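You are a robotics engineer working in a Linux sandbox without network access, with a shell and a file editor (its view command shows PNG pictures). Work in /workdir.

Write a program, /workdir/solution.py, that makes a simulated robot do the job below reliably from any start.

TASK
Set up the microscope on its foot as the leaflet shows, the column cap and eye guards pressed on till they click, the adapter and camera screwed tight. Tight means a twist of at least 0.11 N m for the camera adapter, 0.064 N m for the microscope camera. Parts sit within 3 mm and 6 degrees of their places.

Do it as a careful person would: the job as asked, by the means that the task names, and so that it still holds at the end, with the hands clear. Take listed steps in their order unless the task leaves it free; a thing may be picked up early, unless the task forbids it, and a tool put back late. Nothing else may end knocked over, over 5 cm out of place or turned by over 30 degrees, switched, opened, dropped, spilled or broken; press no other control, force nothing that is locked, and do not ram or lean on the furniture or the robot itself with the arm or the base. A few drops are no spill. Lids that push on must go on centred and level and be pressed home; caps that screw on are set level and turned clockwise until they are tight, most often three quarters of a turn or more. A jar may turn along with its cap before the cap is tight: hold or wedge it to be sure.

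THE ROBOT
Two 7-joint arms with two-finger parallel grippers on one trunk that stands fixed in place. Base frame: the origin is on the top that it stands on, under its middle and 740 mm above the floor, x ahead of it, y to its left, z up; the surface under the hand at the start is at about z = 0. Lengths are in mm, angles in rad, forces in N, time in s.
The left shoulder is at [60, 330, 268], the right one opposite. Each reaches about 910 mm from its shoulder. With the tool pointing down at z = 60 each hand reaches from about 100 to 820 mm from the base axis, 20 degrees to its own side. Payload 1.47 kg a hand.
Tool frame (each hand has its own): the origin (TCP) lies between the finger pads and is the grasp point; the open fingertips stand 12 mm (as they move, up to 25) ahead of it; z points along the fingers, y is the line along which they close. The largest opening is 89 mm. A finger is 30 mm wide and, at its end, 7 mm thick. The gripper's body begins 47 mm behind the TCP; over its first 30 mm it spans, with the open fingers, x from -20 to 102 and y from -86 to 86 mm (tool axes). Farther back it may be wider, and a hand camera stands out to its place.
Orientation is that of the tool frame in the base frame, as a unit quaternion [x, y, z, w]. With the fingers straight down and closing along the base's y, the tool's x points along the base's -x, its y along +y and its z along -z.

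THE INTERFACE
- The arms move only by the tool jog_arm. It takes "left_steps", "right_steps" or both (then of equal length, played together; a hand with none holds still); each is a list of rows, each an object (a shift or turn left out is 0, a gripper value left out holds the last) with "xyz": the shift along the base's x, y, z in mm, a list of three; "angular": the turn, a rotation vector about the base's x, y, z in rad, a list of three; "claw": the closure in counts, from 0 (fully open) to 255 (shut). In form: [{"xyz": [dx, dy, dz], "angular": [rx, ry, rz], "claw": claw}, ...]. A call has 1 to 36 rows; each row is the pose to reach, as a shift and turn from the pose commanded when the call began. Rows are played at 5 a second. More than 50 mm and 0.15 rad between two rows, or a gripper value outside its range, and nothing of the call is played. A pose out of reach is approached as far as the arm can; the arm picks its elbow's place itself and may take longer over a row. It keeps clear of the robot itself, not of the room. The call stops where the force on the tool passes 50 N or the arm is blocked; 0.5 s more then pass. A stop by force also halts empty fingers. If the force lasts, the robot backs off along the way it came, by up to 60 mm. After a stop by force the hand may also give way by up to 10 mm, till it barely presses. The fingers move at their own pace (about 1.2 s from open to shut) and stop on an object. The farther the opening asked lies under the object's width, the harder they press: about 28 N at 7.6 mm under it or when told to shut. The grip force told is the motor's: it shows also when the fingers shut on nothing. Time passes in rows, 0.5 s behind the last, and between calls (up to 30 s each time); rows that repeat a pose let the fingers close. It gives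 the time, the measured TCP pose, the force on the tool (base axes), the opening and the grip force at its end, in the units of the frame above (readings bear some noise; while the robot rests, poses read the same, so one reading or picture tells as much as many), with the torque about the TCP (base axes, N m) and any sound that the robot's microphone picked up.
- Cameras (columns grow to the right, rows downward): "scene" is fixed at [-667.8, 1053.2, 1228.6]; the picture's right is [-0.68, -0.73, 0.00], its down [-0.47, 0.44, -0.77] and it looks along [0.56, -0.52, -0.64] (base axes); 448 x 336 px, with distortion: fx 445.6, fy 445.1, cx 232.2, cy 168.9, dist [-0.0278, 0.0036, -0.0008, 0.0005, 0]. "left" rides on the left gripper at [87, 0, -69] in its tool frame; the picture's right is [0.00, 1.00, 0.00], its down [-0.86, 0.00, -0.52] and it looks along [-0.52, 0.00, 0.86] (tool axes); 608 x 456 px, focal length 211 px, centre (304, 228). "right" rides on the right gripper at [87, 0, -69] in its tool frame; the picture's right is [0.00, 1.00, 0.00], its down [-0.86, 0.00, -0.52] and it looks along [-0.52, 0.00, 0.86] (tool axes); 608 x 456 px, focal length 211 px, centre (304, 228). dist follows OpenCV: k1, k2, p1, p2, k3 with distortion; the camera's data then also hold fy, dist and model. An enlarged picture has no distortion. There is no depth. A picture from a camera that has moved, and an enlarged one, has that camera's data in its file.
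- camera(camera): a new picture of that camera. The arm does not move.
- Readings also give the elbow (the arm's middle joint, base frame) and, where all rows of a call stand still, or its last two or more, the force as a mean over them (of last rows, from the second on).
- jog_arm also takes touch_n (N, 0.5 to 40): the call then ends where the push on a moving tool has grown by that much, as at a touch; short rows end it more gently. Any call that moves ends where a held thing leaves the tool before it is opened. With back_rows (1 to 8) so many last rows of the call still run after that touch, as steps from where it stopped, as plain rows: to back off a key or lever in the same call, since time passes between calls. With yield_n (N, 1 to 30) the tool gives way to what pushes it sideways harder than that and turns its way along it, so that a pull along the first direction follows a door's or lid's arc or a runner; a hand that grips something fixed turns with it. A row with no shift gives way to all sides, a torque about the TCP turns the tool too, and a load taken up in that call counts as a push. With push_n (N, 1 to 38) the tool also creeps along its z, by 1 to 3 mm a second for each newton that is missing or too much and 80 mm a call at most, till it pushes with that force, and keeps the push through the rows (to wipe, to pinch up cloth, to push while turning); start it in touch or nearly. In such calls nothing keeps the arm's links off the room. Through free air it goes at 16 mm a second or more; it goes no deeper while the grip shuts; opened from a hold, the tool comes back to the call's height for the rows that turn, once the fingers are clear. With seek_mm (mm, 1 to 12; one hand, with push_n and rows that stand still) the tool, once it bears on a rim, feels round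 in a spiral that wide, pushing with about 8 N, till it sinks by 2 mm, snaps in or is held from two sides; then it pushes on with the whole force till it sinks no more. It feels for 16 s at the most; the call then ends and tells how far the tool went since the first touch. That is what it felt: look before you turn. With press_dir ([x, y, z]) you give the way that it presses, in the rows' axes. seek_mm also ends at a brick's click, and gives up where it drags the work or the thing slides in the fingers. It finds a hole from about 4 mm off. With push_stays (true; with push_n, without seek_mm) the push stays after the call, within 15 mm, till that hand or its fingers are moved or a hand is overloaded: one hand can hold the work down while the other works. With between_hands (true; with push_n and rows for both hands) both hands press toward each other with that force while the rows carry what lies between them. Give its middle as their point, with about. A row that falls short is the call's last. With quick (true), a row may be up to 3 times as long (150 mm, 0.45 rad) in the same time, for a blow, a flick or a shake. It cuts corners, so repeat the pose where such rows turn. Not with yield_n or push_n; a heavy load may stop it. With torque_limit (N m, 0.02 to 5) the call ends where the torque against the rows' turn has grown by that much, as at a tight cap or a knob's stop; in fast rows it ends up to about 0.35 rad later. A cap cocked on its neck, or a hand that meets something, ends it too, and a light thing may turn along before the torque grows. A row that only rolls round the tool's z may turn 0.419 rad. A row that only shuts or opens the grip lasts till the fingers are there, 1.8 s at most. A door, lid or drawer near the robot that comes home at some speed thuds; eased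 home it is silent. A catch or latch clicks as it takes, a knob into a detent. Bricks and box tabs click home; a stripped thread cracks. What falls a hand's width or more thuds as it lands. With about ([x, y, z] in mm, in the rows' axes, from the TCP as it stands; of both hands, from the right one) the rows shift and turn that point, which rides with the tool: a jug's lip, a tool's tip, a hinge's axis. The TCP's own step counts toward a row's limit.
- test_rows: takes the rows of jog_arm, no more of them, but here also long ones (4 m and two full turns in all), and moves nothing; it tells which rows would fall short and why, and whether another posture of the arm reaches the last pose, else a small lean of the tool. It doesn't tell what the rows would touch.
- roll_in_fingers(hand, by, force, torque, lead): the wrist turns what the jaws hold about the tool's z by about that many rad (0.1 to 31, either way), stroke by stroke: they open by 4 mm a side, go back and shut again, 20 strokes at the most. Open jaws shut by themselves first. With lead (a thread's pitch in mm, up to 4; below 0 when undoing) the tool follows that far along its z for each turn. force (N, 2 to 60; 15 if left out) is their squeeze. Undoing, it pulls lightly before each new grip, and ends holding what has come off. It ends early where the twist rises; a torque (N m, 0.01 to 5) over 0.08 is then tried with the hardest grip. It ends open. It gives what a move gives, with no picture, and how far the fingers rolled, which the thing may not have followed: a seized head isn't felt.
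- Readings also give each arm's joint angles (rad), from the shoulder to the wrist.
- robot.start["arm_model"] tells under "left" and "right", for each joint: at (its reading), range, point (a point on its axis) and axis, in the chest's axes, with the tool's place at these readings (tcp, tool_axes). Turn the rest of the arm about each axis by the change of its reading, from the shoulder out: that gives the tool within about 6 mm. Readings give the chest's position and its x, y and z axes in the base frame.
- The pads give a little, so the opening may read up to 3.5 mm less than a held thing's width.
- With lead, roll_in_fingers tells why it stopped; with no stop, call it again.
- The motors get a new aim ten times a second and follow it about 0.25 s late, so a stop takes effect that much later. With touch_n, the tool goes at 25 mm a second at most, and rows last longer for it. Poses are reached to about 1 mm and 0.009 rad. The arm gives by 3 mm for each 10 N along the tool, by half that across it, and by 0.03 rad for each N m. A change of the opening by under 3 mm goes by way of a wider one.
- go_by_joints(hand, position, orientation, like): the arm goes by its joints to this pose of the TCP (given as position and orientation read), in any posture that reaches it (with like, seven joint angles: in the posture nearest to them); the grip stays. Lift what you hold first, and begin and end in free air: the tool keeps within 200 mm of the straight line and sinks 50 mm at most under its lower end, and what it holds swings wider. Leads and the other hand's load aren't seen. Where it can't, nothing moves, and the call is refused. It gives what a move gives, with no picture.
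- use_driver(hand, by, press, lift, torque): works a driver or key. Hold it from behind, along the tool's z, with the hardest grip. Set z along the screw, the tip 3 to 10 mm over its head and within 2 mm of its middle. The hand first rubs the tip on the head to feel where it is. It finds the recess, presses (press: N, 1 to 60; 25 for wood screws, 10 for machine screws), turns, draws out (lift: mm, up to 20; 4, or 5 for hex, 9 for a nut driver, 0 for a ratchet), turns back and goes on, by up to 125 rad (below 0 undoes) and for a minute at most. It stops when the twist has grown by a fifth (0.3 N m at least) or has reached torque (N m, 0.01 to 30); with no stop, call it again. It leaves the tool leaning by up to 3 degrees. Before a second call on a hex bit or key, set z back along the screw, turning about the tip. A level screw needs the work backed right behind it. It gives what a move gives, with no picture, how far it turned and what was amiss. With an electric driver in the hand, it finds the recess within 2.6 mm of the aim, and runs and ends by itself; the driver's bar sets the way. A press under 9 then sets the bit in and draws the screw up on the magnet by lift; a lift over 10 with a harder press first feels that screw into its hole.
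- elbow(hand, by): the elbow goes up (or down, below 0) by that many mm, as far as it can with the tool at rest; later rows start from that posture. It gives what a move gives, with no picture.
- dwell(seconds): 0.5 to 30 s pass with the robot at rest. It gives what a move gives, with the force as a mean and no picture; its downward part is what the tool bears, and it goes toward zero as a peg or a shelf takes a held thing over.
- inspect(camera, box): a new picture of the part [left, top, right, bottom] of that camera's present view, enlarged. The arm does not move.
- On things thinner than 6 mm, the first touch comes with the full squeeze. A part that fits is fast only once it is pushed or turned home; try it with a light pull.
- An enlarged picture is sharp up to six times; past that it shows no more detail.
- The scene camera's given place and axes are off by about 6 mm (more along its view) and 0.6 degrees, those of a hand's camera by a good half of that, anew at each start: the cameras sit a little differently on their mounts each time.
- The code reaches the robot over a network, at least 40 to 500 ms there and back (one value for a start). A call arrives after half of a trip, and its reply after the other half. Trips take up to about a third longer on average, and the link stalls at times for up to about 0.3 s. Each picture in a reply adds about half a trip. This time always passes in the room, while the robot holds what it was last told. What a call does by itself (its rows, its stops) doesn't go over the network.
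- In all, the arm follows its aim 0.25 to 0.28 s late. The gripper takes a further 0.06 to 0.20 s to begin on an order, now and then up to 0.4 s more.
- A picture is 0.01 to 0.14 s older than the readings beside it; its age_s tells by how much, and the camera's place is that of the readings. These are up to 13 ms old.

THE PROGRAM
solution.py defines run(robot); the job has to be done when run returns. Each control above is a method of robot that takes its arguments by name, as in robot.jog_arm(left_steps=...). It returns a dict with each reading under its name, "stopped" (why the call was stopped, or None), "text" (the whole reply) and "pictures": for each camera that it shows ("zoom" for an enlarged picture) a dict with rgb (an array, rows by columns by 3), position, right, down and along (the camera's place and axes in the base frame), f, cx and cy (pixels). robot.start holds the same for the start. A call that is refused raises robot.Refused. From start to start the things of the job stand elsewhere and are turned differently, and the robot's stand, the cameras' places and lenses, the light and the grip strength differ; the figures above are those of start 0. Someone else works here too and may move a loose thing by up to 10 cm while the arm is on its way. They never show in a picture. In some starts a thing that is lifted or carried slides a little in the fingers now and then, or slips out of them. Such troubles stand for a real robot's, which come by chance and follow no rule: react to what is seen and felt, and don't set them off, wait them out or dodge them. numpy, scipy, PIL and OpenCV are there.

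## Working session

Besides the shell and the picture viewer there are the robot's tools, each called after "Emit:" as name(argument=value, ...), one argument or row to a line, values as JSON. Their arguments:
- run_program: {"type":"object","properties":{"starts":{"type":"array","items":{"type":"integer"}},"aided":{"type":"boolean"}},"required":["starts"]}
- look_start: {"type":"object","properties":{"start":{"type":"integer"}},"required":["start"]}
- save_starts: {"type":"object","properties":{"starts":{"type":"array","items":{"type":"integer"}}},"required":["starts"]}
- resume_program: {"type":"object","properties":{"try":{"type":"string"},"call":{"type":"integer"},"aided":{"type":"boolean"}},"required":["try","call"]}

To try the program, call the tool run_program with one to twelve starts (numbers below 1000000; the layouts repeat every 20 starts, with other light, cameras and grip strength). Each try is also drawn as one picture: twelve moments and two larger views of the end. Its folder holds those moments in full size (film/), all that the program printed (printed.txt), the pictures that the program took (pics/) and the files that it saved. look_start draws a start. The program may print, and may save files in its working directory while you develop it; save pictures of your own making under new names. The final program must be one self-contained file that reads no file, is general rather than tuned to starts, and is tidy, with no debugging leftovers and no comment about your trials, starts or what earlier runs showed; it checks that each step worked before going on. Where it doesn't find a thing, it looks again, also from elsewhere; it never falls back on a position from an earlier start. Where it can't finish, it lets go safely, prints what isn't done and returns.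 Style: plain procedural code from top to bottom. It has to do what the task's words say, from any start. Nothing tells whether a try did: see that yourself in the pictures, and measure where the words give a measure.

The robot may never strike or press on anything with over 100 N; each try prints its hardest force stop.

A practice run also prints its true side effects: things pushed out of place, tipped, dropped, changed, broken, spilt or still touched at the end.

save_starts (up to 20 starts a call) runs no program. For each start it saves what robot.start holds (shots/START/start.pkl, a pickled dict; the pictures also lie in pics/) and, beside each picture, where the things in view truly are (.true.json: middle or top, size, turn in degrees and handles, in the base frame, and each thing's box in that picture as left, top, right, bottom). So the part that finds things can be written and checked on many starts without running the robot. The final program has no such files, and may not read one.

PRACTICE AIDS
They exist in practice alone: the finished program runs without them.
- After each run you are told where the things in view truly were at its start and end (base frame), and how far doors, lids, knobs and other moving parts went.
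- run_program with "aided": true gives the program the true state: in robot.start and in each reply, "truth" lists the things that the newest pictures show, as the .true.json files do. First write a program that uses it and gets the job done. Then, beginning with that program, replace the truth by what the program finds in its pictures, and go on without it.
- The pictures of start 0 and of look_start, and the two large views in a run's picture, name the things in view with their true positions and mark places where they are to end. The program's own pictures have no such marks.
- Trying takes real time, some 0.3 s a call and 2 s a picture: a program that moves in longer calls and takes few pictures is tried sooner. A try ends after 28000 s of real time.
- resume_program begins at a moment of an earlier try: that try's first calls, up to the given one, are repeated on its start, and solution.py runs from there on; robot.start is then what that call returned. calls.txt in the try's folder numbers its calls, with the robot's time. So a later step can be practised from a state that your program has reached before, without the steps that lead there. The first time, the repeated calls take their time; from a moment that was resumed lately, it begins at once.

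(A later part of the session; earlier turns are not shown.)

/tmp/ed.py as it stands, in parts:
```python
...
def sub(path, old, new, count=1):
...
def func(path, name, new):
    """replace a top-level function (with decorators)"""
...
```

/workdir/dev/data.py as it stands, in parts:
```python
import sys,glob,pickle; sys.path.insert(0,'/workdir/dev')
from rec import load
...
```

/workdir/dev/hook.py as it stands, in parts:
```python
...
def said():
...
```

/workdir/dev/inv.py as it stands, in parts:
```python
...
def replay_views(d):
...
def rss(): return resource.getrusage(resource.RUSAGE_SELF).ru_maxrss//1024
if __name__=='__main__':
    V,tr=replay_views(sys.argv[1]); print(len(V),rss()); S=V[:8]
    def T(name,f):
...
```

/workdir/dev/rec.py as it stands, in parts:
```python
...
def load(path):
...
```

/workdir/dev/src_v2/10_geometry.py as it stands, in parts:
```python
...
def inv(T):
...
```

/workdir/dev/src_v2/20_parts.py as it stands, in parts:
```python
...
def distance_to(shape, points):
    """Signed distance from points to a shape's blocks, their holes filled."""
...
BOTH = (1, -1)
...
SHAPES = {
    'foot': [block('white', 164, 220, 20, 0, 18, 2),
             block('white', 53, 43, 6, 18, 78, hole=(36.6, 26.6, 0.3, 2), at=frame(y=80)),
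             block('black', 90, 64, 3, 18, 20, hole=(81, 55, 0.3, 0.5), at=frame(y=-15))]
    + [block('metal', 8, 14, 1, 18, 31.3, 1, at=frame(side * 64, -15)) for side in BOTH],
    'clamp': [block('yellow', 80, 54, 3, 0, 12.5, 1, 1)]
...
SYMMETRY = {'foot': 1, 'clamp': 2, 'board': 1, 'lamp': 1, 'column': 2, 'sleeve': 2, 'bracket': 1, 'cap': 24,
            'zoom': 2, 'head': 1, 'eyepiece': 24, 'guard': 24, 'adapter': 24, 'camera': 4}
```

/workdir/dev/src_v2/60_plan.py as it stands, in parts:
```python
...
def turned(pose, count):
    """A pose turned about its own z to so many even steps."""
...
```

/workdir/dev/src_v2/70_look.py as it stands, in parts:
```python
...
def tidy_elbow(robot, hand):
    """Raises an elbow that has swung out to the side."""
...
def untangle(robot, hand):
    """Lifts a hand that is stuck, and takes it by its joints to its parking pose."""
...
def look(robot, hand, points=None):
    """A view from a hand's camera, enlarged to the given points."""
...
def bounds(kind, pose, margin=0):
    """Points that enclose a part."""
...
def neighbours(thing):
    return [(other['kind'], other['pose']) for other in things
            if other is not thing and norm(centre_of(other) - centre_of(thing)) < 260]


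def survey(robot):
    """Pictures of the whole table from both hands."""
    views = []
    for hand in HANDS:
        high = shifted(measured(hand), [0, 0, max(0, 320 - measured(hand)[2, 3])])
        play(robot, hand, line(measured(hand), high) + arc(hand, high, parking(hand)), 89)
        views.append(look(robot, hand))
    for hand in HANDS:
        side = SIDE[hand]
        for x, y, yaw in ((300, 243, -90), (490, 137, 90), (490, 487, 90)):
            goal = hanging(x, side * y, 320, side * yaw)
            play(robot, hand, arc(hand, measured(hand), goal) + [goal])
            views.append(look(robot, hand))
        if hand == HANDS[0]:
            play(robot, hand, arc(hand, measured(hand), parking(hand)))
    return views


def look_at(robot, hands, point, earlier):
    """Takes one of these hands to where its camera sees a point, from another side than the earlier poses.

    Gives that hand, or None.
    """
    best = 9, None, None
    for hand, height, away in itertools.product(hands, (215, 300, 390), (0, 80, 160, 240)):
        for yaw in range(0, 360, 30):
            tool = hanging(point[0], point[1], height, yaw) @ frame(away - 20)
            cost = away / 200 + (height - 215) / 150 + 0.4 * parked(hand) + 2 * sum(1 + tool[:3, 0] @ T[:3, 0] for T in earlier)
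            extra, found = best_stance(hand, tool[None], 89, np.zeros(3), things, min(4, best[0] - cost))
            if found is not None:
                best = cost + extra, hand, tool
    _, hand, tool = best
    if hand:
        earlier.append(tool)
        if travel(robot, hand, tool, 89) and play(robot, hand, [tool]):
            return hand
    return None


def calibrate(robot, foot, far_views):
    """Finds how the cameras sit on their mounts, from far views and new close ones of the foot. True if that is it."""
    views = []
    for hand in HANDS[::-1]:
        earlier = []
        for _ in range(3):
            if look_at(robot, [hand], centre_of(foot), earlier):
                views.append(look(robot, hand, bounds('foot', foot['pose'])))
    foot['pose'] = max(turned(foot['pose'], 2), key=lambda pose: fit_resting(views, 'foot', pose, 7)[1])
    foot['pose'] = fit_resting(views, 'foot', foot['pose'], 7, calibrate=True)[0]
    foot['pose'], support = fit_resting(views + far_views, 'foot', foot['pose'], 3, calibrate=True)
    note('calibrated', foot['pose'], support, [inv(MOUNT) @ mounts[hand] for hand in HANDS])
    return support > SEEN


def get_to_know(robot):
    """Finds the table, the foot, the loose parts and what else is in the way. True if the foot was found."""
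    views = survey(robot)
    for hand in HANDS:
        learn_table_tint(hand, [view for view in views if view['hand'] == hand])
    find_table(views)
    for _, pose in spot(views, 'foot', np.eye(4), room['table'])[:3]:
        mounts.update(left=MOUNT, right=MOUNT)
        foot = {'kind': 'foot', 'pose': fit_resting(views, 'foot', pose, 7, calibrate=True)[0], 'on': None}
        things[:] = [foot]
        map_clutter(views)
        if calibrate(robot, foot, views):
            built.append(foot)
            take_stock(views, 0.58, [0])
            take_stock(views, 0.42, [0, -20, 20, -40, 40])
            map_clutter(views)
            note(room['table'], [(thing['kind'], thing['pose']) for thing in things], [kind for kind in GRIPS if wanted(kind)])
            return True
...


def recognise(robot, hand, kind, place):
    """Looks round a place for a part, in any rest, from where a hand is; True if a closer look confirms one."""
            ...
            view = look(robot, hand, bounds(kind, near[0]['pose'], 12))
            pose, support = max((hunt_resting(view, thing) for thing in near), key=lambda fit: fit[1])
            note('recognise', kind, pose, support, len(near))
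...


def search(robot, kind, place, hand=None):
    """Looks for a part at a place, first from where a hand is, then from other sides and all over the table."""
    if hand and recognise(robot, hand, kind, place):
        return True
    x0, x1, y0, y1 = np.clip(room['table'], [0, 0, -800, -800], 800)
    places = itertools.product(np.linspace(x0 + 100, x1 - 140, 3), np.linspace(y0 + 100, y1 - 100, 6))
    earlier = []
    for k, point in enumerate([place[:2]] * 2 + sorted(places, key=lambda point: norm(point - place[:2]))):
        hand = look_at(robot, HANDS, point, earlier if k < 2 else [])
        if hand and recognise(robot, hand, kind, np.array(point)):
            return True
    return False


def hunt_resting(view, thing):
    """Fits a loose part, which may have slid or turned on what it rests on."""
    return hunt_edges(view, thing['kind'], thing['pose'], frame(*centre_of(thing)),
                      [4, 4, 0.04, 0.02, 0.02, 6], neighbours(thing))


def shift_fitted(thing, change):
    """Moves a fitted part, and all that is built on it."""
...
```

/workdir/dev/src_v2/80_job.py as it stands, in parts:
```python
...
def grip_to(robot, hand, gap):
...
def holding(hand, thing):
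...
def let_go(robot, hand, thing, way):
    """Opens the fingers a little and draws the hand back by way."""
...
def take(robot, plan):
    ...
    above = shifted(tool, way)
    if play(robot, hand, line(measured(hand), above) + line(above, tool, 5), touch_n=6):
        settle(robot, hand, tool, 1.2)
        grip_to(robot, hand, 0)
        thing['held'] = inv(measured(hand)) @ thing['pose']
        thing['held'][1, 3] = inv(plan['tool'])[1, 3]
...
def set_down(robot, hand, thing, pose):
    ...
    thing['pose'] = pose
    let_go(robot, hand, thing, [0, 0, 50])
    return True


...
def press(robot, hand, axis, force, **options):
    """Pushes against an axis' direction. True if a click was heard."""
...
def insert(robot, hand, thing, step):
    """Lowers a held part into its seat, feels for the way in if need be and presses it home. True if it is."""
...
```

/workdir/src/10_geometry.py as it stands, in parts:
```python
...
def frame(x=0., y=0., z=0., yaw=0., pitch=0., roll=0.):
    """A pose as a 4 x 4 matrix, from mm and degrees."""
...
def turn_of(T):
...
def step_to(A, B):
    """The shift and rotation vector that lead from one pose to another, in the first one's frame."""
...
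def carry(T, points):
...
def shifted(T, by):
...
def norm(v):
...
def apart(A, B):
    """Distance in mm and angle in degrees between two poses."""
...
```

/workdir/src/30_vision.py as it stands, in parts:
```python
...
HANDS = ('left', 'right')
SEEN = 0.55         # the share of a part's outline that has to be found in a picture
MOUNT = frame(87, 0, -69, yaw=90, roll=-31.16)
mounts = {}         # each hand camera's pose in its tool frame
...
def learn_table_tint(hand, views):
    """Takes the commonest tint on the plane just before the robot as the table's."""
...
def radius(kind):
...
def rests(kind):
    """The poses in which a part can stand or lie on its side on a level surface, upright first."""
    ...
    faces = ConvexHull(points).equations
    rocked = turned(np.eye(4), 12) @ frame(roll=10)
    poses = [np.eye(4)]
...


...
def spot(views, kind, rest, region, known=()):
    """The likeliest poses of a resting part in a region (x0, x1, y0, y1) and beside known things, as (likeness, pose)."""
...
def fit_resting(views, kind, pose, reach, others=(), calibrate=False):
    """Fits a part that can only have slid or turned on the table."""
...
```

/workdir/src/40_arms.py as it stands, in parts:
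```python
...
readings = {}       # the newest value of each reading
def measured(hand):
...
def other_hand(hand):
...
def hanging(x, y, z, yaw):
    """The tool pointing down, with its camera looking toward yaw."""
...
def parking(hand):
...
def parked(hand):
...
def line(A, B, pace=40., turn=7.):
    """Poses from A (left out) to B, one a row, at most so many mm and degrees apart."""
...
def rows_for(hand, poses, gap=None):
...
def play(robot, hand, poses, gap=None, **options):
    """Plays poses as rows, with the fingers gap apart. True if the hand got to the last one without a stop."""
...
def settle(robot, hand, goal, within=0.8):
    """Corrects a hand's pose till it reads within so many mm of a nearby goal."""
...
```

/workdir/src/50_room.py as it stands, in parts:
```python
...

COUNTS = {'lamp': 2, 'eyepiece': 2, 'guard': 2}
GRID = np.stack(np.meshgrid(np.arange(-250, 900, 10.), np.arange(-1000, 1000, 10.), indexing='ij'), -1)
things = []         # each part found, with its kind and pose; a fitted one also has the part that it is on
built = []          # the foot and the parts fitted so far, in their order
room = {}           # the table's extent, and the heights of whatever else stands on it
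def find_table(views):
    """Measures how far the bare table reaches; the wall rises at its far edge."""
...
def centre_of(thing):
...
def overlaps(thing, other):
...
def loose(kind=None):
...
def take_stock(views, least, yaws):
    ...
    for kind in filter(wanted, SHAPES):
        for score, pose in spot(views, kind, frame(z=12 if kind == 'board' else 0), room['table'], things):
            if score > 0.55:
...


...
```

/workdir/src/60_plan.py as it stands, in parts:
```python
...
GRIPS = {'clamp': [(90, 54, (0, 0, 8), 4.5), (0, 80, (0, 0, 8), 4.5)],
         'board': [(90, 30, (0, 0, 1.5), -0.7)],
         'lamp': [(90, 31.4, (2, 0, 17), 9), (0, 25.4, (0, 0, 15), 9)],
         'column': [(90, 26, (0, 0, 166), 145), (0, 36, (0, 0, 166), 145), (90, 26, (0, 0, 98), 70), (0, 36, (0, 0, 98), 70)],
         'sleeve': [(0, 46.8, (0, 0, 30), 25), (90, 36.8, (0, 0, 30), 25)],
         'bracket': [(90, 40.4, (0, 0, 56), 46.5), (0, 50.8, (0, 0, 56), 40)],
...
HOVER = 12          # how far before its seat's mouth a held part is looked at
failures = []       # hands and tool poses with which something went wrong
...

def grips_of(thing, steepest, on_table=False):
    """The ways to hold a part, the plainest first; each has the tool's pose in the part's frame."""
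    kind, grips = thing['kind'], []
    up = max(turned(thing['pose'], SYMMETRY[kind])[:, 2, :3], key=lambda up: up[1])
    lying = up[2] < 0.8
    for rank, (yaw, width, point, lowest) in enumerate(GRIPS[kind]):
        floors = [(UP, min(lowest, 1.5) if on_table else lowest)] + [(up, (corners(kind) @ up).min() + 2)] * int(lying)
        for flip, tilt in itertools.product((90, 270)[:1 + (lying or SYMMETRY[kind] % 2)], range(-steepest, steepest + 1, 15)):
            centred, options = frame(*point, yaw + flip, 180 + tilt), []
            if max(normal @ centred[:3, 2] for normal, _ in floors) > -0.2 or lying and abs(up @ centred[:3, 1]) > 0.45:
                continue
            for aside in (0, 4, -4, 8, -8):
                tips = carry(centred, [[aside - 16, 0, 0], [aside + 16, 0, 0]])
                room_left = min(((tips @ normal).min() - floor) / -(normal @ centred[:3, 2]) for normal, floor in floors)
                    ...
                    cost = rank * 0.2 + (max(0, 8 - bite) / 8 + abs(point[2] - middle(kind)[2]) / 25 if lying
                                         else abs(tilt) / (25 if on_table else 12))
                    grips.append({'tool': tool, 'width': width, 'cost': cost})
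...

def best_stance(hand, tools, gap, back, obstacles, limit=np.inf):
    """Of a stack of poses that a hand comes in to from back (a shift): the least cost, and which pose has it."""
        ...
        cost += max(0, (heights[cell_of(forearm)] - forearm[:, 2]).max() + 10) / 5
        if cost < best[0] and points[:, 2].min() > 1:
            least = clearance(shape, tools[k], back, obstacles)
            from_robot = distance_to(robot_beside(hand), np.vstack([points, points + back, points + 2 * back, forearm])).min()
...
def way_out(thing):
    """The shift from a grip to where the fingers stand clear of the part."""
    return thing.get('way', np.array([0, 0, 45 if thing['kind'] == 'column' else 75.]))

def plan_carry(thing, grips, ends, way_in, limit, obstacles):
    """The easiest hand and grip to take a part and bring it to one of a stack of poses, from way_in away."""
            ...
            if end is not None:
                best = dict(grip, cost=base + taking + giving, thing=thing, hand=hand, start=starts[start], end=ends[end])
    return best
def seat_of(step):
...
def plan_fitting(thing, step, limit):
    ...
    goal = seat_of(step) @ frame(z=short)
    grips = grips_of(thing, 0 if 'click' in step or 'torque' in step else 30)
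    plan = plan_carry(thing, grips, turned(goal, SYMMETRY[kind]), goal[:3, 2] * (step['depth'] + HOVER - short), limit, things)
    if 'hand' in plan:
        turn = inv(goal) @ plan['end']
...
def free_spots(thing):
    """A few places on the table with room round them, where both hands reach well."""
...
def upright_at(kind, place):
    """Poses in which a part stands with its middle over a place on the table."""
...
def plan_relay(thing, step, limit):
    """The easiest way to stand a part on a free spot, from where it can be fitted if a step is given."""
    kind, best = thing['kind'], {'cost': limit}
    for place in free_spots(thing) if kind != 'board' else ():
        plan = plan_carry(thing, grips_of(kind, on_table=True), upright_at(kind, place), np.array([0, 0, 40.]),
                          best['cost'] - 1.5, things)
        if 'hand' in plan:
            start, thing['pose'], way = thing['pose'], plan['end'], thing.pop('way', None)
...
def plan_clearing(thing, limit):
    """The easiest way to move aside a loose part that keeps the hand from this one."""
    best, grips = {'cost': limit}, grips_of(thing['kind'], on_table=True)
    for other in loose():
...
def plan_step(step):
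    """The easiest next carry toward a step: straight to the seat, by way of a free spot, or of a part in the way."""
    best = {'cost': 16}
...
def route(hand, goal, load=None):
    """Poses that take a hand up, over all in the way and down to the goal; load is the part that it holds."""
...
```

```bash
cd /workdir && cat > /tmp/e2.py <<'E'
import sys; sys.path.insert(0,'/workdir/dev')
from ed import *
V='30_vision.py'; P='60_plan.py'; L='70_look.py'; J='80_job.py'; R='50_room.py'
sub(V,"rocked = turned(np.eye(4), 12) @ frame(roll=10)","rocked = frame(roll=10) @ turned(np.eye(4), 12)")
sub(P,'''def grips_of(thing, steepest, on_table=False):
    """The ways to hold a part, the plainest first; each has the tool's pose in the part's frame."""''','''def grips_of(thing, step=None):
    """The ways to hold a part for a step, or else to stand it on the table; each has the tool's pose in the part's frame."""''')
sub(P,'''    lying = up[2] < 0.8
''','''    lying = up[2] < 0.8
    steepest = (0 if 'click' in step or 'torque' in step else 30) if step else 75 if lying else 45
''')
sub(P,"floors = [(UP, min(lowest, 1.5) if on_table else lowest)]","floors = [(UP, lowest if step or lowest > 30 else min(lowest, 1.5))]")
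sub(P,"abs(tilt) / (25 if on_table else 12))","abs(tilt) / (12 if step else 25))")
sub(P,'''    grips = grips_of(thing, 0 if 'click' in step or 'torque' in step else 30)
    plan = plan_carry(thing, grips, turned(goal, SYMMETRY[kind]), goal[:3, 2] * (step['depth'] + HOVER - short), limit, things)
''','''    way_in = goal[:3, 2] * (step['depth'] + HOVER - short)
    plan = plan_carry(thing, grips_of(thing, step), turned(goal, SYMMETRY[kind]), way_in, limit, things)
''')
sub(P,"thing=thing, hand=hand, start=starts[start], end=ends[end])","thing=thing, hand=hand, start=starts[start], end=ends[end],\n                            way_in=way_in)")
sub(P,'''    kind, best = thing['kind'], {'cost': limit}
    for place in free_spots(thing) if kind != 'board' else ():
        plan = plan_carry(thing, grips_of(kind, on_table=True), upright_at(kind, place), np.array([0, 0, 40.]),
                          best['cost'] - 1.5, things)
''','''    grips, best = grips_of(thing), {'cost': limit}
    for place in free_spots(thing):
        plan = plan_carry(thing, grips, upright_at(thing['kind'], place), 40 * UP, best['cost'] - 1.5, things)
''')
sub(P,"best, grips = {'cost': limit}, grips_of(thing['kind'], on_table=True)","best, grips = {'cost': limit}, grips_of(thing)")
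sub(P,"        if cost < best[0] and points[:, 2].min() > 1:\n","        if cost < best[0] and points[:, 2].min() > 0:\n")
sub(P,"np.array([0, 0, 45 if thing['kind'] == 'column' else 75.])","UP * (45 if centre_of(thing)[2] > 80 else 75)")
sub(P,'''    """The easiest next carry toward a step: straight to the seat, by way of a free spot, or of a part in the way."""''','''    """The easiest next carry toward a step: straight to the seat, by way of a free spot, or of a part in the way."""''')

func(L,'travel','''
def park(robot, hand):
    if not parked(hand):
        tidy_elbow(robot, hand)
        if not play(robot, hand, route(hand, parking(hand)), 89):
            untangle(robot, hand)


def reachable(robot, hand, tool, way):
    """True if an empty hand can come in to a pose from way off; where not, later plans shun that pose."""
    park(robot, other_hand(hand))
    for _ in range(2):
        tidy_elbow(robot, hand)
        poses = route(hand, shifted(tool, way)) + line(shifted(tool, way), tool)
        reply = robot.test_rows(**rows_for(hand, poses[::-1][::len(poses) // 30 + 1][::-1]))
        if hand + ' hand would fall short' not in reply:
            return True
        note('UNREACHABLE', hand, tool, reply['text'][-260:])
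        if parked(hand):
            break
        park(robot, hand)
    failures.append((hand, tool))
    return False


def travel(robot, hand, goal, gap=None, load=None):
    """Takes a hand to a goal, the other hand being parked first. True if it got there, with its load."""
    park(robot, other_hand(hand))
    for attempt in range(2):
        tidy_elbow(robot, hand)
        arrived = play(robot, hand, route(hand, goal, load), gap)
        note('travel', hand, goal, arrived, readings['stopped'], measured(hand)[:3, 3] - goal[:3, 3], np.array(readings[hand + '_joint angles']))
        if arrived or attempt or 'force' in (readings['stopped'] or '') or load and not holding(hand, load):
            return arrived
        untangle(robot, hand)
''')
func(L,'look_at','''
def look_at(robot, hands, point, earlier):
    """Takes one of these hands to where its camera sees a point, from another side than the earlier poses.

    Gives that hand, or None.
    """
    for _ in range(4):
        best = 9, None, None
        for hand, height, away, yaw in itertools.product(hands, (215, 300, 390), (0, 80, 160, 240), range(0, 360, 30)):
            tool = hanging(point[0], point[1], height, yaw) @ frame(away - 20)
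            cost = away / 200 + (height - 215) / 150 + 0.4 * parked(hand) + 2 * sum(1 + tool[:3, 0] @ T[:3, 0] for T in earlier)
            extra, found = best_stance(hand, tool[None], 89, 0 * UP, things, min(4, best[0] - cost))
            if found is not None:
                best = cost + extra, hand, tool
        _, hand, tool = best
        if hand is None:
            break
        if reachable(robot, hand, tool, 0 * UP):
            earlier.append(tool)
            return hand if travel(robot, hand, tool, 89) and play(robot, hand, [tool]) else None
    return None
''')
sub(L,'''    foot['pose'] = max(turned(foot['pose'], 2), key=lambda pose: fit_resting(views, 'foot', pose, 7)[1])
    foot['pose'] = fit_resting(views, 'foot', foot['pose'], 7, calibrate=True)[0]
''','''    for hand in HANDS:
        fits = []
        for pose, offset in itertools.product(turned(foot['pose'], 2), [0 * UP, *np.diag([5, 5, 9]), *-np.diag([5, 5, 9])]):
            mounts[hand] = MOUNT @ frame(*offset)
            pose, support = fit_resting([view for view in views if view['hand'] == hand], 'foot', pose, 7, calibrate=True)
            fits.append((support - norm(step_to(MOUNT, mounts[hand])) / 200, pose, mounts[hand]))
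        _, foot['pose'], mounts[hand] = max(fits, key=lambda fit: fit[0])
''')
sub(L,"fit_resting(views, 'foot', pose, 7, calibrate=True)[0], 'on': None}","fit_resting(views, 'foot', pose, 7)[0], 'on': None}")
func(L,'recognise','''
def claims_in(view, kind, place):
    """Where the colours round a place suggest a part, in any rest, on the table or on the foot; the likeliest first."""
    region, claims = np.repeat(place[:2], 2) + [-190, 190, -190, 190], []
    known = loose() if kind == 'foot' else things
    levels = {'foot': [0], 'board': [0, 12, 18, 31]}.get(kind, [0, 18.5])
    for level, rest in itertools.product(levels, rests(kind)[:1 if kind == 'foot' else None]):
        if level < 15 or norm(place[:2] - centre_of(built[0])[:2]) < 250:
            for score, pose in spot([view], kind, shifted(rest, level * UP), region, known)[:4]:
                thing = {'kind': kind, 'pose': pose}
                beneath = np.append(centre_of(thing)[:2], level - 2)
                borne = level < 15 or any(distance_to(SHAPES[part['kind']], carry(inv(part['pose']), beneath)) < 3 for part in built)
                if score > 0.5 and borne and not any(overlaps(thing, other) for other in known):
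                    claims.append((score, thing))
    return [thing for _, thing in sorted(claims, key=lambda claim: -claim[0])]


def recognise(robot, hand, kind, place):
    """Looks round a place for a part from where a hand is. Gives its pose if a closer look confirms one, else None."""
    claims = claims_in(look(robot, hand), kind, place)
    for _ in range(3):
        near = [thing for thing in claims if norm(centre_of(thing) - centre_of(claims[0])) < 1.3 * radius(kind)]
        claims = [thing for thing in claims if all(thing is not other for other in near)]
        if near:
            view = look(robot, hand, bounds(kind, near[0]['pose'], 12))
            fits = [hunt_loose(view, thing) for thing in near[:6]]
            note('recognise', kind, fits)
            pose, margin = max(((pose, support - SEEN - 0.12 * (pose[2, 2] < 0.999)) for pose, support in fits), key=lambda fit: fit[1])
            if margin > 0:
                return pose
    return None
''')
func(L,'search','''
def search(robot, kind, place, hand=None):
    """Looks for a part at a place, first from where a hand is, then from other sides and all over the table."""
    x0, x1, y0, y1 = np.clip(room['table'], [0, 0, -800, -800], 800)
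    grid = itertools.product(np.linspace(x0 + 100, x1 - 140, 3), np.linspace(y0 + 100, y1 - 100, 6))
    earlier = []
    for k, point in enumerate([place[:2]] * 3 + sorted(map(np.array, grid), key=lambda point: norm(point - place[:2]))):
        if k or not hand:
            hand = look_at(robot, HANDS, point, earlier if k < 3 else [])
        pose = hand and recognise(robot, hand, kind, point)
        if pose is None:
            continue
        if kind == 'foot':
            shift_fitted(built[0], pose @ inv(built[0]['pose']))
        else:
            things.append({'kind': kind, 'pose': pose})
            room['clutter'][norm(GRID - centre_of(things[-1])[:2]) < radius(kind) + 25] = 0
        return True
    return False
''')
func(L,'hunt_resting','''
def hunt_loose(view, thing):
    """Fits a loose part that has slid or turned on what it rests on, or else leans on something."""
    fit = functools.partial(hunt_edges, view, thing['kind'], axes=frame(*centre_of(thing)), others=neighbours(thing))
    pose, support = fit(thing['pose'], spread=[4, 4, 0.04, 0.02, 0.02, 6])
    if 0.25 < support < 0.68:
        leaning = fit(pose, spread=[2.5, 2.5, 3, 7, 7, 4])
        if leaning[1] > support + 0.12:
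            return leaning
    return pose, support
''')
sub(L,"if other is not thing and norm(centre_of(other) - centre_of(thing)) < 260]","if other is not thing and other['kind'] + thing['kind'] != 'footfoot' and norm(centre_of(other) - centre_of(thing)) < 260]")
sub(J,"hunt_resting(","hunt_loose(")
E
python /tmp/e2.py && cat > /tmp/t.py <<'E'
import sys; sys.path.insert(0,'/workdir/dev')
from data import *
for k in GRIPS:
    print(k,[ (np.round(r[2,:3],2).tolist(),len(grips_of(dict(kind=k,pose=r)))) for r in rests(k)])
E
python /tmp/t.py
cat > dev/cal2.py <<'E'
from inv import *
def note(*a): pass
def ms(): return [np.round(np.r_[(inv(MOUNT)@mounts[h])[:3,3],np.degrees(turn_of(inv(MOUNT)@mounts[h]))],1).tolist() for h in HANDS]
def prepare(d):
    global look_at, look
    import rec
    C=rec.load(d); V,tr=replay_views(d); S=V[:8]; things.clear(); built.clear()
    n=int([l for l in open(d+'/log.txt') if 'calibrated' in l][0].split()[0]); near=V[8:sum(c[0]=='inspect' for c in C[:n+1])]
    for h in HANDS:
        mounts[h]=MOUNT; learn_table_tint(h,[v for v in S if v['hand']==h])
    find_table(S); sp=spot(S,'foot',np.eye(4),room['table'])
    foot={'kind':'foot','pose':fit_resting(S,'foot',sp[0][1],7)[0],'on':None}; things[:]=[foot]; built[:]=[foot]; rough=foot['pose']
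    q={h:[v for v in near if v['hand']==h] for h in HANDS}
    G=calibrate.__globals__; G['look_at']=lambda r,hs,p,e:bool(q[hs[0]]); G['look']=lambda r,h,b:q[h].pop(0); G['note']=note
    t=time.time(); calibrate(None,foot,S)
    return S,near,V,tr,rough,time.time()-t
if __name__=='__main__':
  for d in sys.argv[1:]:
    S,near,V,tr,rough,t=prepare(d); T=[U for k,U in tr if k=='foot'][0]; p=things[0]['pose']
    print(d[-2:],'rough',np.round(apart(rough,T),1),'fine',np.round(apart(p,T),1),ms(),'%.2f %.0fs'%(fit_resting(near+S,'foot',p,1)[1],t),flush=True)
E
(python dev/cal2.py runs/019_start4[0-5] > /tmp/a.txt 2>&1 & python dev/cal2.py runs/019_start4[6-9] runs/019_start5[01] > /tmp/b.txt 2>&1; wait); cat /tmp/a.txt /tmp/b.txt
```

```text
clamp [([0.0, 0.0, 1.0], 14), ([0.0, -1.0, 0.0], 6), ([-1.0, 0.0, 0.0], 6)]
board [([0.0, 0.0, 1.0], 6)]
lamp [([0.0, 0.0, 1.0], 22), ([0.97, -0.0, -0.23], 8), ([-0.01, 0.98, -0.19], 8), ([0.01, -0.98, -0.19], 8), ([-0.97, 0.0, 0.24], 12), ([-0.5, -0.87, -0.0], 0), ([0.52, 0.77, -0.37], 0), ([0.52, -0.77, -0.38], 0), ([-0.91, 0.38, 0.17], 10), ([-0.89, -0.42, 0.16], 10)]
column [([0.0, 0.0, 1.0], 22), ([-0.0, 1.0, -0.0], 18), ([1.0, -0.0, -0.0], 18), ([0.38, -0.92, -0.0], 18), ([-0.92, 0.38, -0.0], 18), ([0.71, -0.71, 0.0], 0), ([-0.83, -0.56, 0.0], 0)]
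sleeve [([0.0, 0.0, 1.0], 14), ([0.0, -1.0, 0.0], 10), ([1.0, -0.0, 0.0], 10)]
bracket [([0.0, 0.0, 1.0], 28), ([1.0, 0.0, 0.0], 10), ([-1.0, 0.0, 0.0], 10), ([0.76, -0.06, 0.65], 14), ([-0.85, -0.1, 0.52], 14), ([-0.89, 0.0, -0.45], 6), ([0.9, -0.0, -0.44], 6), ([0.0, -1.0, 0.0], 8)]
cap [([0.0, 0.0, 1.0], 7), ([0.98, 0.2, 0.0], 2)]
zoom [([0.0, 0.0, 1.0], 14), ([-0.0, 1.0, 0.0], 10), ([-0.79, -0.62, 0.0], 0), ([-0.79, 0.61, -0.0], 0), ([1.0, 0.0, 0.0], 10), ([0.94, -0.0, -0.33], 6), ([0.85, -0.39, 0.36], 12)]
head [([0.0, 0.0, 1.0], 14), ([-0.0, 0.89, 0.46], 14), ([-0.72, 0.0, 0.69], 0), ([0.72, -0.0, 0.69], 0), ([0.92, -0.33, -0.23], 0), ([-0.87, -0.32, -0.37], 0), ([-0.92, -0.39, 0.0], 0), ([0.91, -0.33, 0.26], 0), ([-0.88, -0.2, 0.44], 0), ([0.0, -1.0, 0.0], 4)]
eyepiece [([0.0, 0.0, 1.0], 7), ([0.2, 0.98, 0.0], 10)]
guard [([0.0, 0.0, 1.0], 7), ([0.2, 0.98, 0.0], 2)]
adapter [([0.0, 0.0, 1.0], 7), ([-0.2, -0.98, 0.0], 10)]
camera [([0.0, 0.0, 1.0], 7), ([-1.0, 0.0, -0.0], 10), ([0.85, -0.0, 0.53], 14), ([0.71, -0.71, 0.0], 0)]
40 rough [3.4 0.4] fine [0.2 0.1] [[-0.4, 1.0, -0.0, -0.1, -0.4, -0.2], [1.6, -2.6, -4.9, 0.1, -0.2, 0.1]] 0.74 16s
41 rough [1.1 0.2] fine [0.7 0.2] [[-3.7, 0.5, 0.3, 0.1, 0.3, 0.2], [0.5, -0.4, 4.3, -0.1, 0.0, -0.1]] 0.79 16s
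42 rough [2.1 0.4] fine [1.2 0.4] [[1.9, 1.4, -6.3, -0.1, -0.2, -0.3], [-0.1, 0.0, -4.1, 0.2, -0.1, 0.1]] 0.71 17s
43 rough [4.  0.6] fine [0.7 0.3] [[2.5, 2.6, -1.1, -0.1, -0.2, 0.3], [2.2, -2.5, -6.4, -0.1, 0.2, 0.2]] 0.80 16s
44 rough [3.7 0.2] fine [0.7 0.2] [[2.0, 1.7, 1.5, 0.4, 0.2, -0.2], [0.1, -1.7, 0.7, -0.6, -0.0, -0.1]] 0.77 16s
45 rough [0.4 0.3] fine [0.7 0.5] [[-1.1, 3.3, -1.8, 0.4, 0.5, 0.3], [-0.8, -2.4, -4.5, -0.1, 0.1, -0.0]] 0.68 17s
46 rough [3.7 0.6] fine [0.7 0.2] [[1.9, 1.9, -4.8, 0.0, 0.2, -0.1], [2.9, -0.8, 10.7, 0.2, 0.2, 0.2]] 0.79 16s
47 rough [2.6 0.3] fine [0.4 0.4] [[0.2, -1.0, -1.9, 0.3, -0.2, -0.1], [1.4, -0.0, -3.9, 0.2, -0.1, -0.4]] 0.74 16s
48 rough [0.9 1.4] fine [0.6 0.5] [[2.2, 2.2, 3.1, 0.2, 0.1, -0.4], [-3.1, -0.3, -9.1, 0.2, -0.2, -0.1]] 0.79 15s
49 rough [2.1 0.1] fine [0.3 0.1] [[1.1, 0.8, -2.8, 0.1, 0.2, 0.0], [-1.6, -3.8, 1.1, -0.3, 0.3, 0.4]] 0.78 18s
50 rough [1.1 1. ] fine [0.5 0.4] [[-0.2, -2.2, -3.2, -0.3, -0.3, 0.1], [-1.0, -1.4, -0.6, -0.0, -0.1, 0.3]] 0.75 17s
51 rough [1.3 0.2] fine [0.7 0.5] [[-0.2, -0.4, 4.9, -0.0, -0.0, 0.1], [0.6, -2.6, 2.7, -0.1, 0.1, -0.2]] 0.71 16s
```

```bash
cd /workdir && cat > /tmp/e3.py <<'E'
import sys; sys.path.insert(0,'/workdir/dev')
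from ed import *
V='30_vision.py'; P='60_plan.py'; L='70_look.py'; J='80_job.py'; R='50_room.py'
sub(V,"turned(np.eye(4), 12)","turned(np.eye(4), 120)")
sub(P,"lying and abs(up @ centred[:3, 1]) > 0.45","lying and abs(up @ centred[:3, 1]) > 0.65")
sub(P,"tips = carry(centred, [[aside - 16, 0, 0], [aside + 16, 0, 0]])","tips = carry(centred, [[aside + 16 * i, (width / 2 + 15) * j, 0] for i in BOTH for j in BOTH])")
sub(P,"'board': [(90, 30, (0, 0, 1.5), -0.7)],","'board': [(90, 30, (0, 0, 1.5), -0.7), (0, 52, (0, 0, 1.5), -0.7)],")
sub(J,'''    if play(robot, hand, line(measured(hand), above) + line(above, tool, 5), touch_n=6):
        settle(robot, hand, tool, 1.2)
        grip_to(robot, hand, 0)
''','''    if kind == 'board' and abs(thing['pose'][2, 3] - STAND) > 3:
        play(robot, hand, line(measured(hand), above) + line(above, shifted(tool, -2.5 * UP), 3), touch_n=3)
    elif play(robot, hand, line(measured(hand), above) + line(above, tool, 5), touch_n=6):
        settle(robot, hand, tool, 1.2)
    if apart(measured(hand), tool)[0] < 4:
        grip_to(robot, hand, 0)
''')
sub(R,"frame(z=12 if kind == 'board' else 0)","frame(z=STAND * (kind == 'board'))")
sub(R,"COUNTS = {'lamp': 2, 'eyepiece': 2, 'guard': 2}\n","COUNTS = {'lamp': 2, 'eyepiece': 2, 'guard': 2}\nSTAND = 12          # the height of the block on which the board comes\n")
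sub(L,"'board': [0, 12, 18, 31]","'board': [0, STAND, 18, 31]")
sub(J,"    let_go(robot, hand, thing, [0, 0, 50])\n","    let_go(robot, hand, thing, -50 * measured(hand)[:3, 2])\n")
E
python /tmp/e3.py && cat > dev/x_bracket.py <<'E'

_insert = insert
def insert(robot, hand, thing, step):
    seat = seat_of(step); axis = seat[:3, 2]
    def log(tag):
        note(tag, inv(seat) @ measured(hand) @ thing['held'], np.array(readings[hand + '_ft_force']) @ seat[:3, :3], np.array(readings[hand + '_wrist_torque']) @ seat[:3, :3], readings[hand + '_finger_gap'], said()[:150])
        return (inv(seat) @ measured(hand) @ thing['held'])[2, 3]
    def rise():
        for _ in range(5):
            z = log('rise')
            if z > 105: break
            play(robot, hand, line(measured(hand), shifted(measured(hand), axis * (110 - z)), 5), yield_n=1)
    for variant, off in (('yield', frame(0.5, 0.5, 0, 2.5, 1.5, 0)), ('both', frame(0.5, 0.5, 0, 2.5, 1.5, 0)), ('relax', frame(0.5, 0.5, 0, 2.5, 1.5, 0)), ('plain', frame())):
        note('=====', variant)
        start, entered, stop = (seat @ frame(z=z) @ (frame(z=98 - z) @ off @ frame(z=z - 98) if 0 else off) @ inv(thing['held']) for z in (101.5, 93, 3))
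        play(robot, hand, line(measured(hand), start, 6)); settle(robot, hand, start, 0.7); log('aligned')
        play(robot, hand, line(start, entered, 1.5) + line(entered, stop, 5), touch_n=5); z = log('touch')
        for _ in range(4):
            if z < 6: break
            try:
                if variant == 'yield':
                    play(robot, hand, line(measured(hand), shifted(measured(hand), -axis * min(z - 3, 40)), 3), yield_n=1, touch_n=12)
                elif variant == 'both':
                    play(robot, hand, [measured(hand)] * 12, yield_n=1, push_n=8)
                elif variant == 'relax':
                    press(robot, hand, axis, 8); log('push')
                    play(robot, hand, [measured(hand)] * 7, yield_n=1)
                else:
                    press(robot, hand, axis, 8)
            except robot.Refused: break
            z = log(variant)
        if variant != 'plain': rise()
    return _insert(robot, hand, thing, step) if z > 6 and 0 else True
E
dev/mk.sh runs/019_start45/state_170.pkl 8 dev/x_bracket.py
```

```text
(no output)
```

Emit:
resume_program(
  try="019_start45",
  call=170,
  aided=true,
)

```text
start 45: the program ran to its end; ended at 1534 s after 375 calls; force stops 0; side effects: none; picture: runs/020_start45/film.png
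truly, at the start (base frame, mm): microscope foot middle [401.0, -344.0, 39.0], turned -92.0 degrees; board clamp middle [214.0, -303.0, 8.0], turned -125.0 degrees; practice board middle [272.0, -95.0, 14.0], turned -90.0 degrees; spot lamp middle [351.0, -48.0, 34.0], turned 138.0 degrees; spot lamp middle [433.0, 58.0, 34.0], turned -163.0 degrees; microscope column middle [383.0, -186.0, 97.0], turned -40.0 degrees; focus bracket middle [553.0, -94.0, 32.0], turned 83.0 degrees; zoom body middle [394.0, -641.0, 48.0], turned -41.0 degrees; prism head middle [421.0, -523.0, 35.0], turned 172.0 degrees; microscope eyepiece middle [413.0, -740.0, 25.0], turned -54.0 degrees; microscope eyepiece middle [220.0, -515.0, 25.0], turned 4.0 degrees; column cap middle [641.0, -276.0, 7.0], turned -68.0 degrees; eye guard middle [255.0, -571.0, 7.0], turned 127.0 degrees; eye guard middle [156.0, -416.0, 7.0], turned -143.0 degrees; camera adapter middle [120.0, -578.0, 18.0], turned 166.0 degrees; microscope camera middle [273.0, -724.0, 20.0], turned 12.0 degrees
truly, at the end (base frame, mm): microscope foot middle [401.0, -344.0, 39.0], turned -92.0 degrees; board clamp middle [387.0, -344.0, 26.0], turned 88.0 degrees; practice board middle [387.0, -343.0, 32.0], turned -92.0 degrees; spot lamp middle [385.0, -401.0, 52.0], turned 89.0 degrees; spot lamp middle [388.0, -287.0, 52.0], turned -92.0 degrees; microscope column middle [481.0, -346.0, 115.0], turned 88.0 degrees; spacer sleeve middle [166.0, -86.0, 18.0], turned 153.0 degrees; focus bracket middle [427.0, -345.0, 110.0], turned -92.0 degrees; zoom body middle [394.0, -641.0, 48.0], turned -41.0 degrees; prism head middle [421.0, -523.0, 35.0], turned 172.0 degrees; microscope eyepiece middle [413.0, -740.0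, 25.0], turned -54.0 degrees; microscope eyepiece middle [220.0, -515.0, 25.0], turned 4.0 degrees; column cap middle [641.0, -276.0, 7.0], turned -68.0 degrees; eye guard middle [255.0, -571.0, 7.0], turned 127.0 degrees; eye guard middle [156.0, -416.0, 7.0], turned -143.0 degrees; camera adapter middle [120.0, -578.0, 18.0], turned 166.0 degrees
solution.py:1677: UserWarning: Gimbal lock detected. Setting third angle to zero since it is not possible to uniquely determine all angles.
  if isinstance(x, (tuple, list)): return '(' + ' '.join(map(f, x)) + ')'
Not done: bracket, cap, zoom, head, eyepiece, eyepiece, guard, guard, adapter, camera
```

```bash
cd /workdir && cut -c1-270 runs/020_start45/log.txt | head -60; sed -n '/STEP 6/,/STEP 7/p' runs/019_start45/log.txt | cut -c1-200
```

```text
0 t405 STEP 7 bracket 21:42:07 cpu 2 rss 89
0 t405 PLAN bracket 0.12 right [-0.0, -0.0, 70.1][-0.0, 0.0, 180.0] None
2 t414 travel right [499.7, -88.0, 145.1][82.8, 0.0, 180.0] True None [-3.38, -0.3, -1.02] [0.26, 0.2, 0.26, 2.06, -0.06, 0.89, -0.89]
4 t415 seen bracket [499.5, -87.6, -0.0][82.5, 0.0, -0.0] 0.7 (0.4 0.29)
7 t422 gripped [0.46, 0.12, -0.42] 40.4 19.9 [-0.9, -1.0, -0.1]
10 t432 travel right [482.1, -346.9, 295.8][-91.5, 0.3, 179.9] True None [3.18, 2.28, 2.32] [-0.05, -0.18, 0.01, 2.03, 0.01, 1.3, 1.55]
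12 t433   held bracket [0.6, -0.6, -0.2][-0.0, -0.5, -0.7] 0.71
12 t433   measured foot [0.0, -0.0, -0.5][-0.0, 0.3, -0.3] 0.77
12 t433   measured column [-0.7, -0.7, 0.0][-0.2, -0.1, 0.2] 0.91
12 t433 ===== yield
15 t438 aligned [0.7, 0.3, 101.5][2.2, 1.7, -0.1] [-0.05, -0.69, -4.6] [0.16, 0.0, 0.01] 40.4 
16 t441 touch [1.2, 0.1, 85.9][2.2, 1.8, -0.3] [-0.27, -0.5, -2.1] [0.08, 0.05, -0.01] 40.4 stopped in row 10 (right hand): the force on the tool changed by as much as was asked; the commanded pose now lies on the row's line, as far along as 
17 t442 yield [0.9, -0.0, 85.5][2.1, 1.8, -0.4] [-0.49, 0.5, -4.3] [0.13, -0.02, 0.0] 40.4 stopped in row 4 (right hand): the force on the tool changed by as much as was asked; the commanded pose now lies on the row's line, as far along as t
18 t443 yield [0.4, 0.1, 85.3][2.0, 2.0, -0.6] [-0.63, -1.81, -3.41] [0.07, 0.07, 0.04] 40.4 stopped in row 4 (right hand): the force on the tool changed by as much as was asked; the commanded pose now lies on the row's line, as far along as t
19 t445 yield [0.2, 0.4, 85.2][1.9, 2.1, -0.5] [-0.21, -2.8, -2.21] [0.04, 0.0, -0.06] 40.4 stopped in row 4 (right hand): the force on the tool changed by as much as was asked; the commanded pose now lies on the row's line, as far along as t
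20 t446 yield [0.3, 0.4, 84.9][1.7, 2.2, -0.4] [-0.06, -0.79, -2.5] [0.05, 0.06, -0.1] 40.4 stopped in row 4 (right hand): the force on the tool changed by as much as was asked; the commanded pose now lies on the row's line, as far along as t
20 t446 rise [0.3, 0.4, 84.9][1.7, 2.2, -0.4] [-0.06, -0.79, -2.5] [0.05, 0.06, -0.1] 40.4 stopped in row 4 (right hand): the force on the tool changed by as much as was asked; the commanded pose now lies on the row's line, as far along as t
21 t448 rise [0.3, 1.7, 109.8][1.9, 2.1, -0.4] [-0.3, 0.81, -4.3] [0.12, -0.02, 0.03] 40.4 
21 t448 ===== both
23 t450 aligned [0.4, 1.2, 101.3][2.7, 1.4, 0.0] [0.23, -0.08, -4.1] [0.11, -0.01, -0.01] 40.4 
24 t452 touch [0.5, 0.2, 85.2][2.1, 1.7, -0.3] [0.45, -0.57, -4.6] [0.11, -0.02, -0.03] 40.4 stopped in row 10 (right hand): the force on the tool changed by as much as was asked; the commanded pose now lies on the row's line, as far along as 
25 t455 both [-0.3, -0.6, 80.9][1.7, 2.0, -0.1] [0.74, 2.43, -2.19] [0.29, -0.05, -0.13] 40.4 
26 t458 both [-0.2, -0.5, 62.8][1.4, 1.5, -0.6] [0.77, 1.83, -2.99] [0.29, -0.12, -0.12] 40.4 
27 t461 both [-0.6, -1.0, 46.7][1.4, 1.8, -1.3] [0.48, 1.33, -3.29] [0.23, -0.04, -0.06] 40.4 
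28 t464 both [-0.9, -1.2, 26.8][1.4, 1.8, -1.3] [0.61, 0.43, -3.39] [0.22, -0.1, -0.05] 40.4 
28 t464 rise [-0.9, -1.2, 26.8][1.4, 1.8, -1.3] [0.61, 0.43, -3.39] [0.22, -0.1, -0.05] 40.4 
29 t468 rise [-2.1, -2.2, 109.7][1.9, 2.7, -1.8] [-0.04, -0.99, -4.2] [0.14, 0.03, 0.04] 40.4 
29 t468 ===== relax
33 t472 aligned [0.3, 0.2, 102.1][2.2, 1.4, 0.0] [1.14, -0.35, -4.59] [0.16, 0.01, 0.01] 40.4 
34 t474 touch [1.3, -0.8, 86.1][2.7, 1.8, -0.3] [-1.66, -0.94, -2.41] [0.09, 0.11, -0.05] 40.4 stopped in row 10 (right hand): the force on the tool changed by as much as was asked; the commanded pose now lies on the row's line, as far along as 
35 t476 push [1.6, 0.3, 86.1][2.7, 2.1, -0.3] [-2.82, -3.7, 4.07] [-0.19, 0.2, -0.09] 40.4 
36 t478 relax [1.6, 0.3, 86.1][2.7, 2.1, -0.3] [-3.24, -2.91, 3.87] [-0.16, 0.24, -0.06] 40.4 
37 t480 push [1.6, 0.1, 86.1][2.7, 2.1, -0.3] [-2.57, -1.99, 3.88] [-0.11, 0.21, -0.09] 40.4 
38 t482 relax [1.5, 0.1, 86.1][2.7, 2.1, -0.3] [-2.94, -2.8, 3.07] [-0.1, 0.2, -0.07] 40.4 
39 t484 push [1.5, -0.0, 86.0][2.7, 2.1, -0.3] [-2.57, -1.99, 3.58] [-0.11, 0.21, -0.12] 40.4 
40 t486 relax [1.5, -0.0, 86.0][2.7, 2.1, -0.3] [-1.77, -1.66, 2.98] [-0.1, 0.16, -0.07] 40.4 
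41 t488 push [1.5, -0.0, 86.0][2.7, 2.1, -0.3] [-2.44, -2.98, 3.97] [-0.1, 0.2, -0.06] 40.4 
42 t490 relax [1.4, -0.0, 85.9][2.7, 2.1, -0.3] [-1.62, -3.36, 2.88] [-0.13, 0.2, -0.06] 40.4 
42 t490 rise [1.4, -0.0, 85.9][2.7, 2.1, -0.3] [-1.62, -3.36, 2.88] [-0.13, 0.2, -0.06] 40.4 
43 t492 rise [4.1, 3.2, 106.0][3.2, 1.3, 0.7] [-0.57, -0.0, -4.7] [0.14, 0.01, 0.0] 40.4 
43 t492 ===== plain
47 t495 aligned [-0.0, 0.2, 102.5][0.1, 0.3, 0.5] [0.44, -0.47, -4.8] [0.16, 0.02, -0.01] 40.4 
48 t499 touch [-0.6, 0.0, 62.5][0.1, 0.2, -0.4] [-0.15, -0.59, -4.7] [0.08, -0.04, 0.04] 40.4 stopped in row 14 (right hand): the force on the tool changed by as much as was asked; the commanded pose now lies on the row's line, as far along as 
49 t501 plain [-0.3, 0.3, 49.9][0.3, 0.3, -0.5] [-0.96, -1.12, -2.01] [-0.09, 0.06, 0.01] 40.4 
50 t503 plain [-0.5, -0.4, 38.4][0.1, 0.3, -0.5] [0.27, -2.09, -1.61] [-0.11, -0.02, 0.02] 40.4 
51 t505 plain [0.3, -0.4, 25.8][0.1, 0.2, -0.5] [0.16, -1.49, -2.7] [-0.09, -0.02, 0.03] 40.4 
52 t506 plain [0.1, -0.5, 11.8][0.1, 0.2, -0.4] [0.24, -0.38, -3.9] [0.08, -0.01, 0.0] 40.4 
52 t506 RELEASE [480.9, -345.9, 127.0][-91.6, 0.5, -0.5] 40.4 
55 t509   measured foot [-0.6, 0.3, 0.0][-0.2, -0.6, -0.0] 0.78
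55 t509   measured column [1.2, -1.1, -0.2][0.5, 0.5, 0.2] 0.87
55 t509   seated bracket [-2.2, 0.3, 19.3][1.8, 0.4, 6.2] 0.26
57 t509 recognise bracket (([543.5, -423.6, 20.2][-133.4, -0.1, -90.0] 0.27) ([562.1, -455.4, 37.7][28.6, 90.0, 64.0] 0.27) ([614.0, -511.7, -0.0][-59.6, -0.0, -0.0] 0.34) ([602.7, -416.9, 0.0][86.7, 0.0, -0.0] 0.22) ([534.0, -502.4, 37.7][179.2, -90.0, -82.4] 0.27))
58 t509 recognise bracket (([473.4, -312.8, 38.6][-40.0, -0.1, -90.0] 0.13) ([419.5, -420.1, 56.2][-122.7, -90.0, -49.2] 0.31))
59 t509 recognise bracket (([556.2, -492.9, 37.7][17.7, 90.0, 7.4] 0.27))
61 t552 travel right [490.9, -328.5, 215.0][-120.0, 0.0, -180.0] True None [-1.2, 1.05, 6.2] [-0.09, -0.12, 0.09, 2.2, 0.01, 1.07, 2.09]
64 t553 recognise bracket (([289.3, -436.7, 56.2][153.9, -90.0, -5.2] 0.16) ([366.3, -402.6, 56.2][-117.7, 90.0, 58.0] 0.15))
65 t553 recognise bracket (([545.3, -424.0, 20.1][-126.9, -0.1, -90.0] 0.24) ([603.8, -549.7, -0.0][-102.2, -0.0, -0.0] 0.25) ([603.1, -430.2, 37.7][56.2, -90.0, -89.0] 0.24))
66 t553 recognise bracket (([528.3, -586.3, 37.6][63.0, 90.0, -60.9] 0.24))
67 t553 UNREACHABLE right [470.9, -363.2, 215.0][60.0, 0.0, 180.0] right hand would fall short: row 15, 16 (row 15: joint 2, 7 at its end (1 is at the shoulder); short by 0.0 mm and 1.012 rad; another posture of the arm reaches the last pose)
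71 t579 travel right [470.9, -363.2, 215.0][60.0, 0.0, 180.0] True None [-0.9, 1.49, -2.1] [0.4, -0.2, -0.46, 2.28, -0.1, 1.04, -1.04]
150 t367 STEP 6 sleeve 20:33:48 cpu 76 rss 225
150 t367 PLAN sleeve 1.1 right [0.0, 0.0, 49.0][-0.0, 0.0, 180.0] None
153 t379 travel right [165.3, -86.6, 124.0][152.8, -0.0, -180.0] True None [-2.71, -0.22, 2.63] [1.14, -0.6, 0.04, 2.88, 0.03, 0.86, -1.51]
155 t380 seen sleeve [165.8, -86.8, 0.0][152.8, 0.0, 0.0] 0.94 (0.52 0.03)
157 t386 gripped [0.51, -0.31, -0.87] 36.7 20.0 [0.3, 0.0, 1.0]
161 t399 travel right [482.1, -345.5, 273.5][-91.3, 0.1, 179.8] True None [-0.66, -0.54, 1.21] [-0.03, -0.18, -0.0, 2.1, -0.0, 1.23, 1.55]
163 t400   held sleeve [-0.3, -0.5, -0.2][-0.1, 0.2, -0.0] 0.83
163 t400   measured foot [0.2, 0.3, -0.2][0.1, 0.2, 0.2] 0.85
163 t400   measured column [-0.2, 0.3, 0.0][-0.0, -0.1, -0.1] 0.92
165 t403 aligned [0.36, -0.31, 137.64] [-0.1, -0.0, -0.1] [0.0, -0.02, 0.01] 36.7 
167 t409 touch [-0.27, 0.35, 47.94] [-0.12, 0.7, 0.1] [0.02, -0.02, 0.03] 36.7 
167 t409 RELEASE [482.3, -345.6, 127.4][-91.5, 0.3, -0.2] 36.7 
170 t412   measured foot [-0.0, -0.3, 0.8][-0.0, -0.4, 0.5] 0.77
170 t412   measured column [0.8, 0.8, -0.9][0.1, 0.5, -0.5] 0.93
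170 t412   seated sleeve [0.1, -0.6, -2.0][-0.1, 0.2, -0.4] 0.94
170 t412 STEP 7 bracket 20:34:50 cpu 81 rss 225
```

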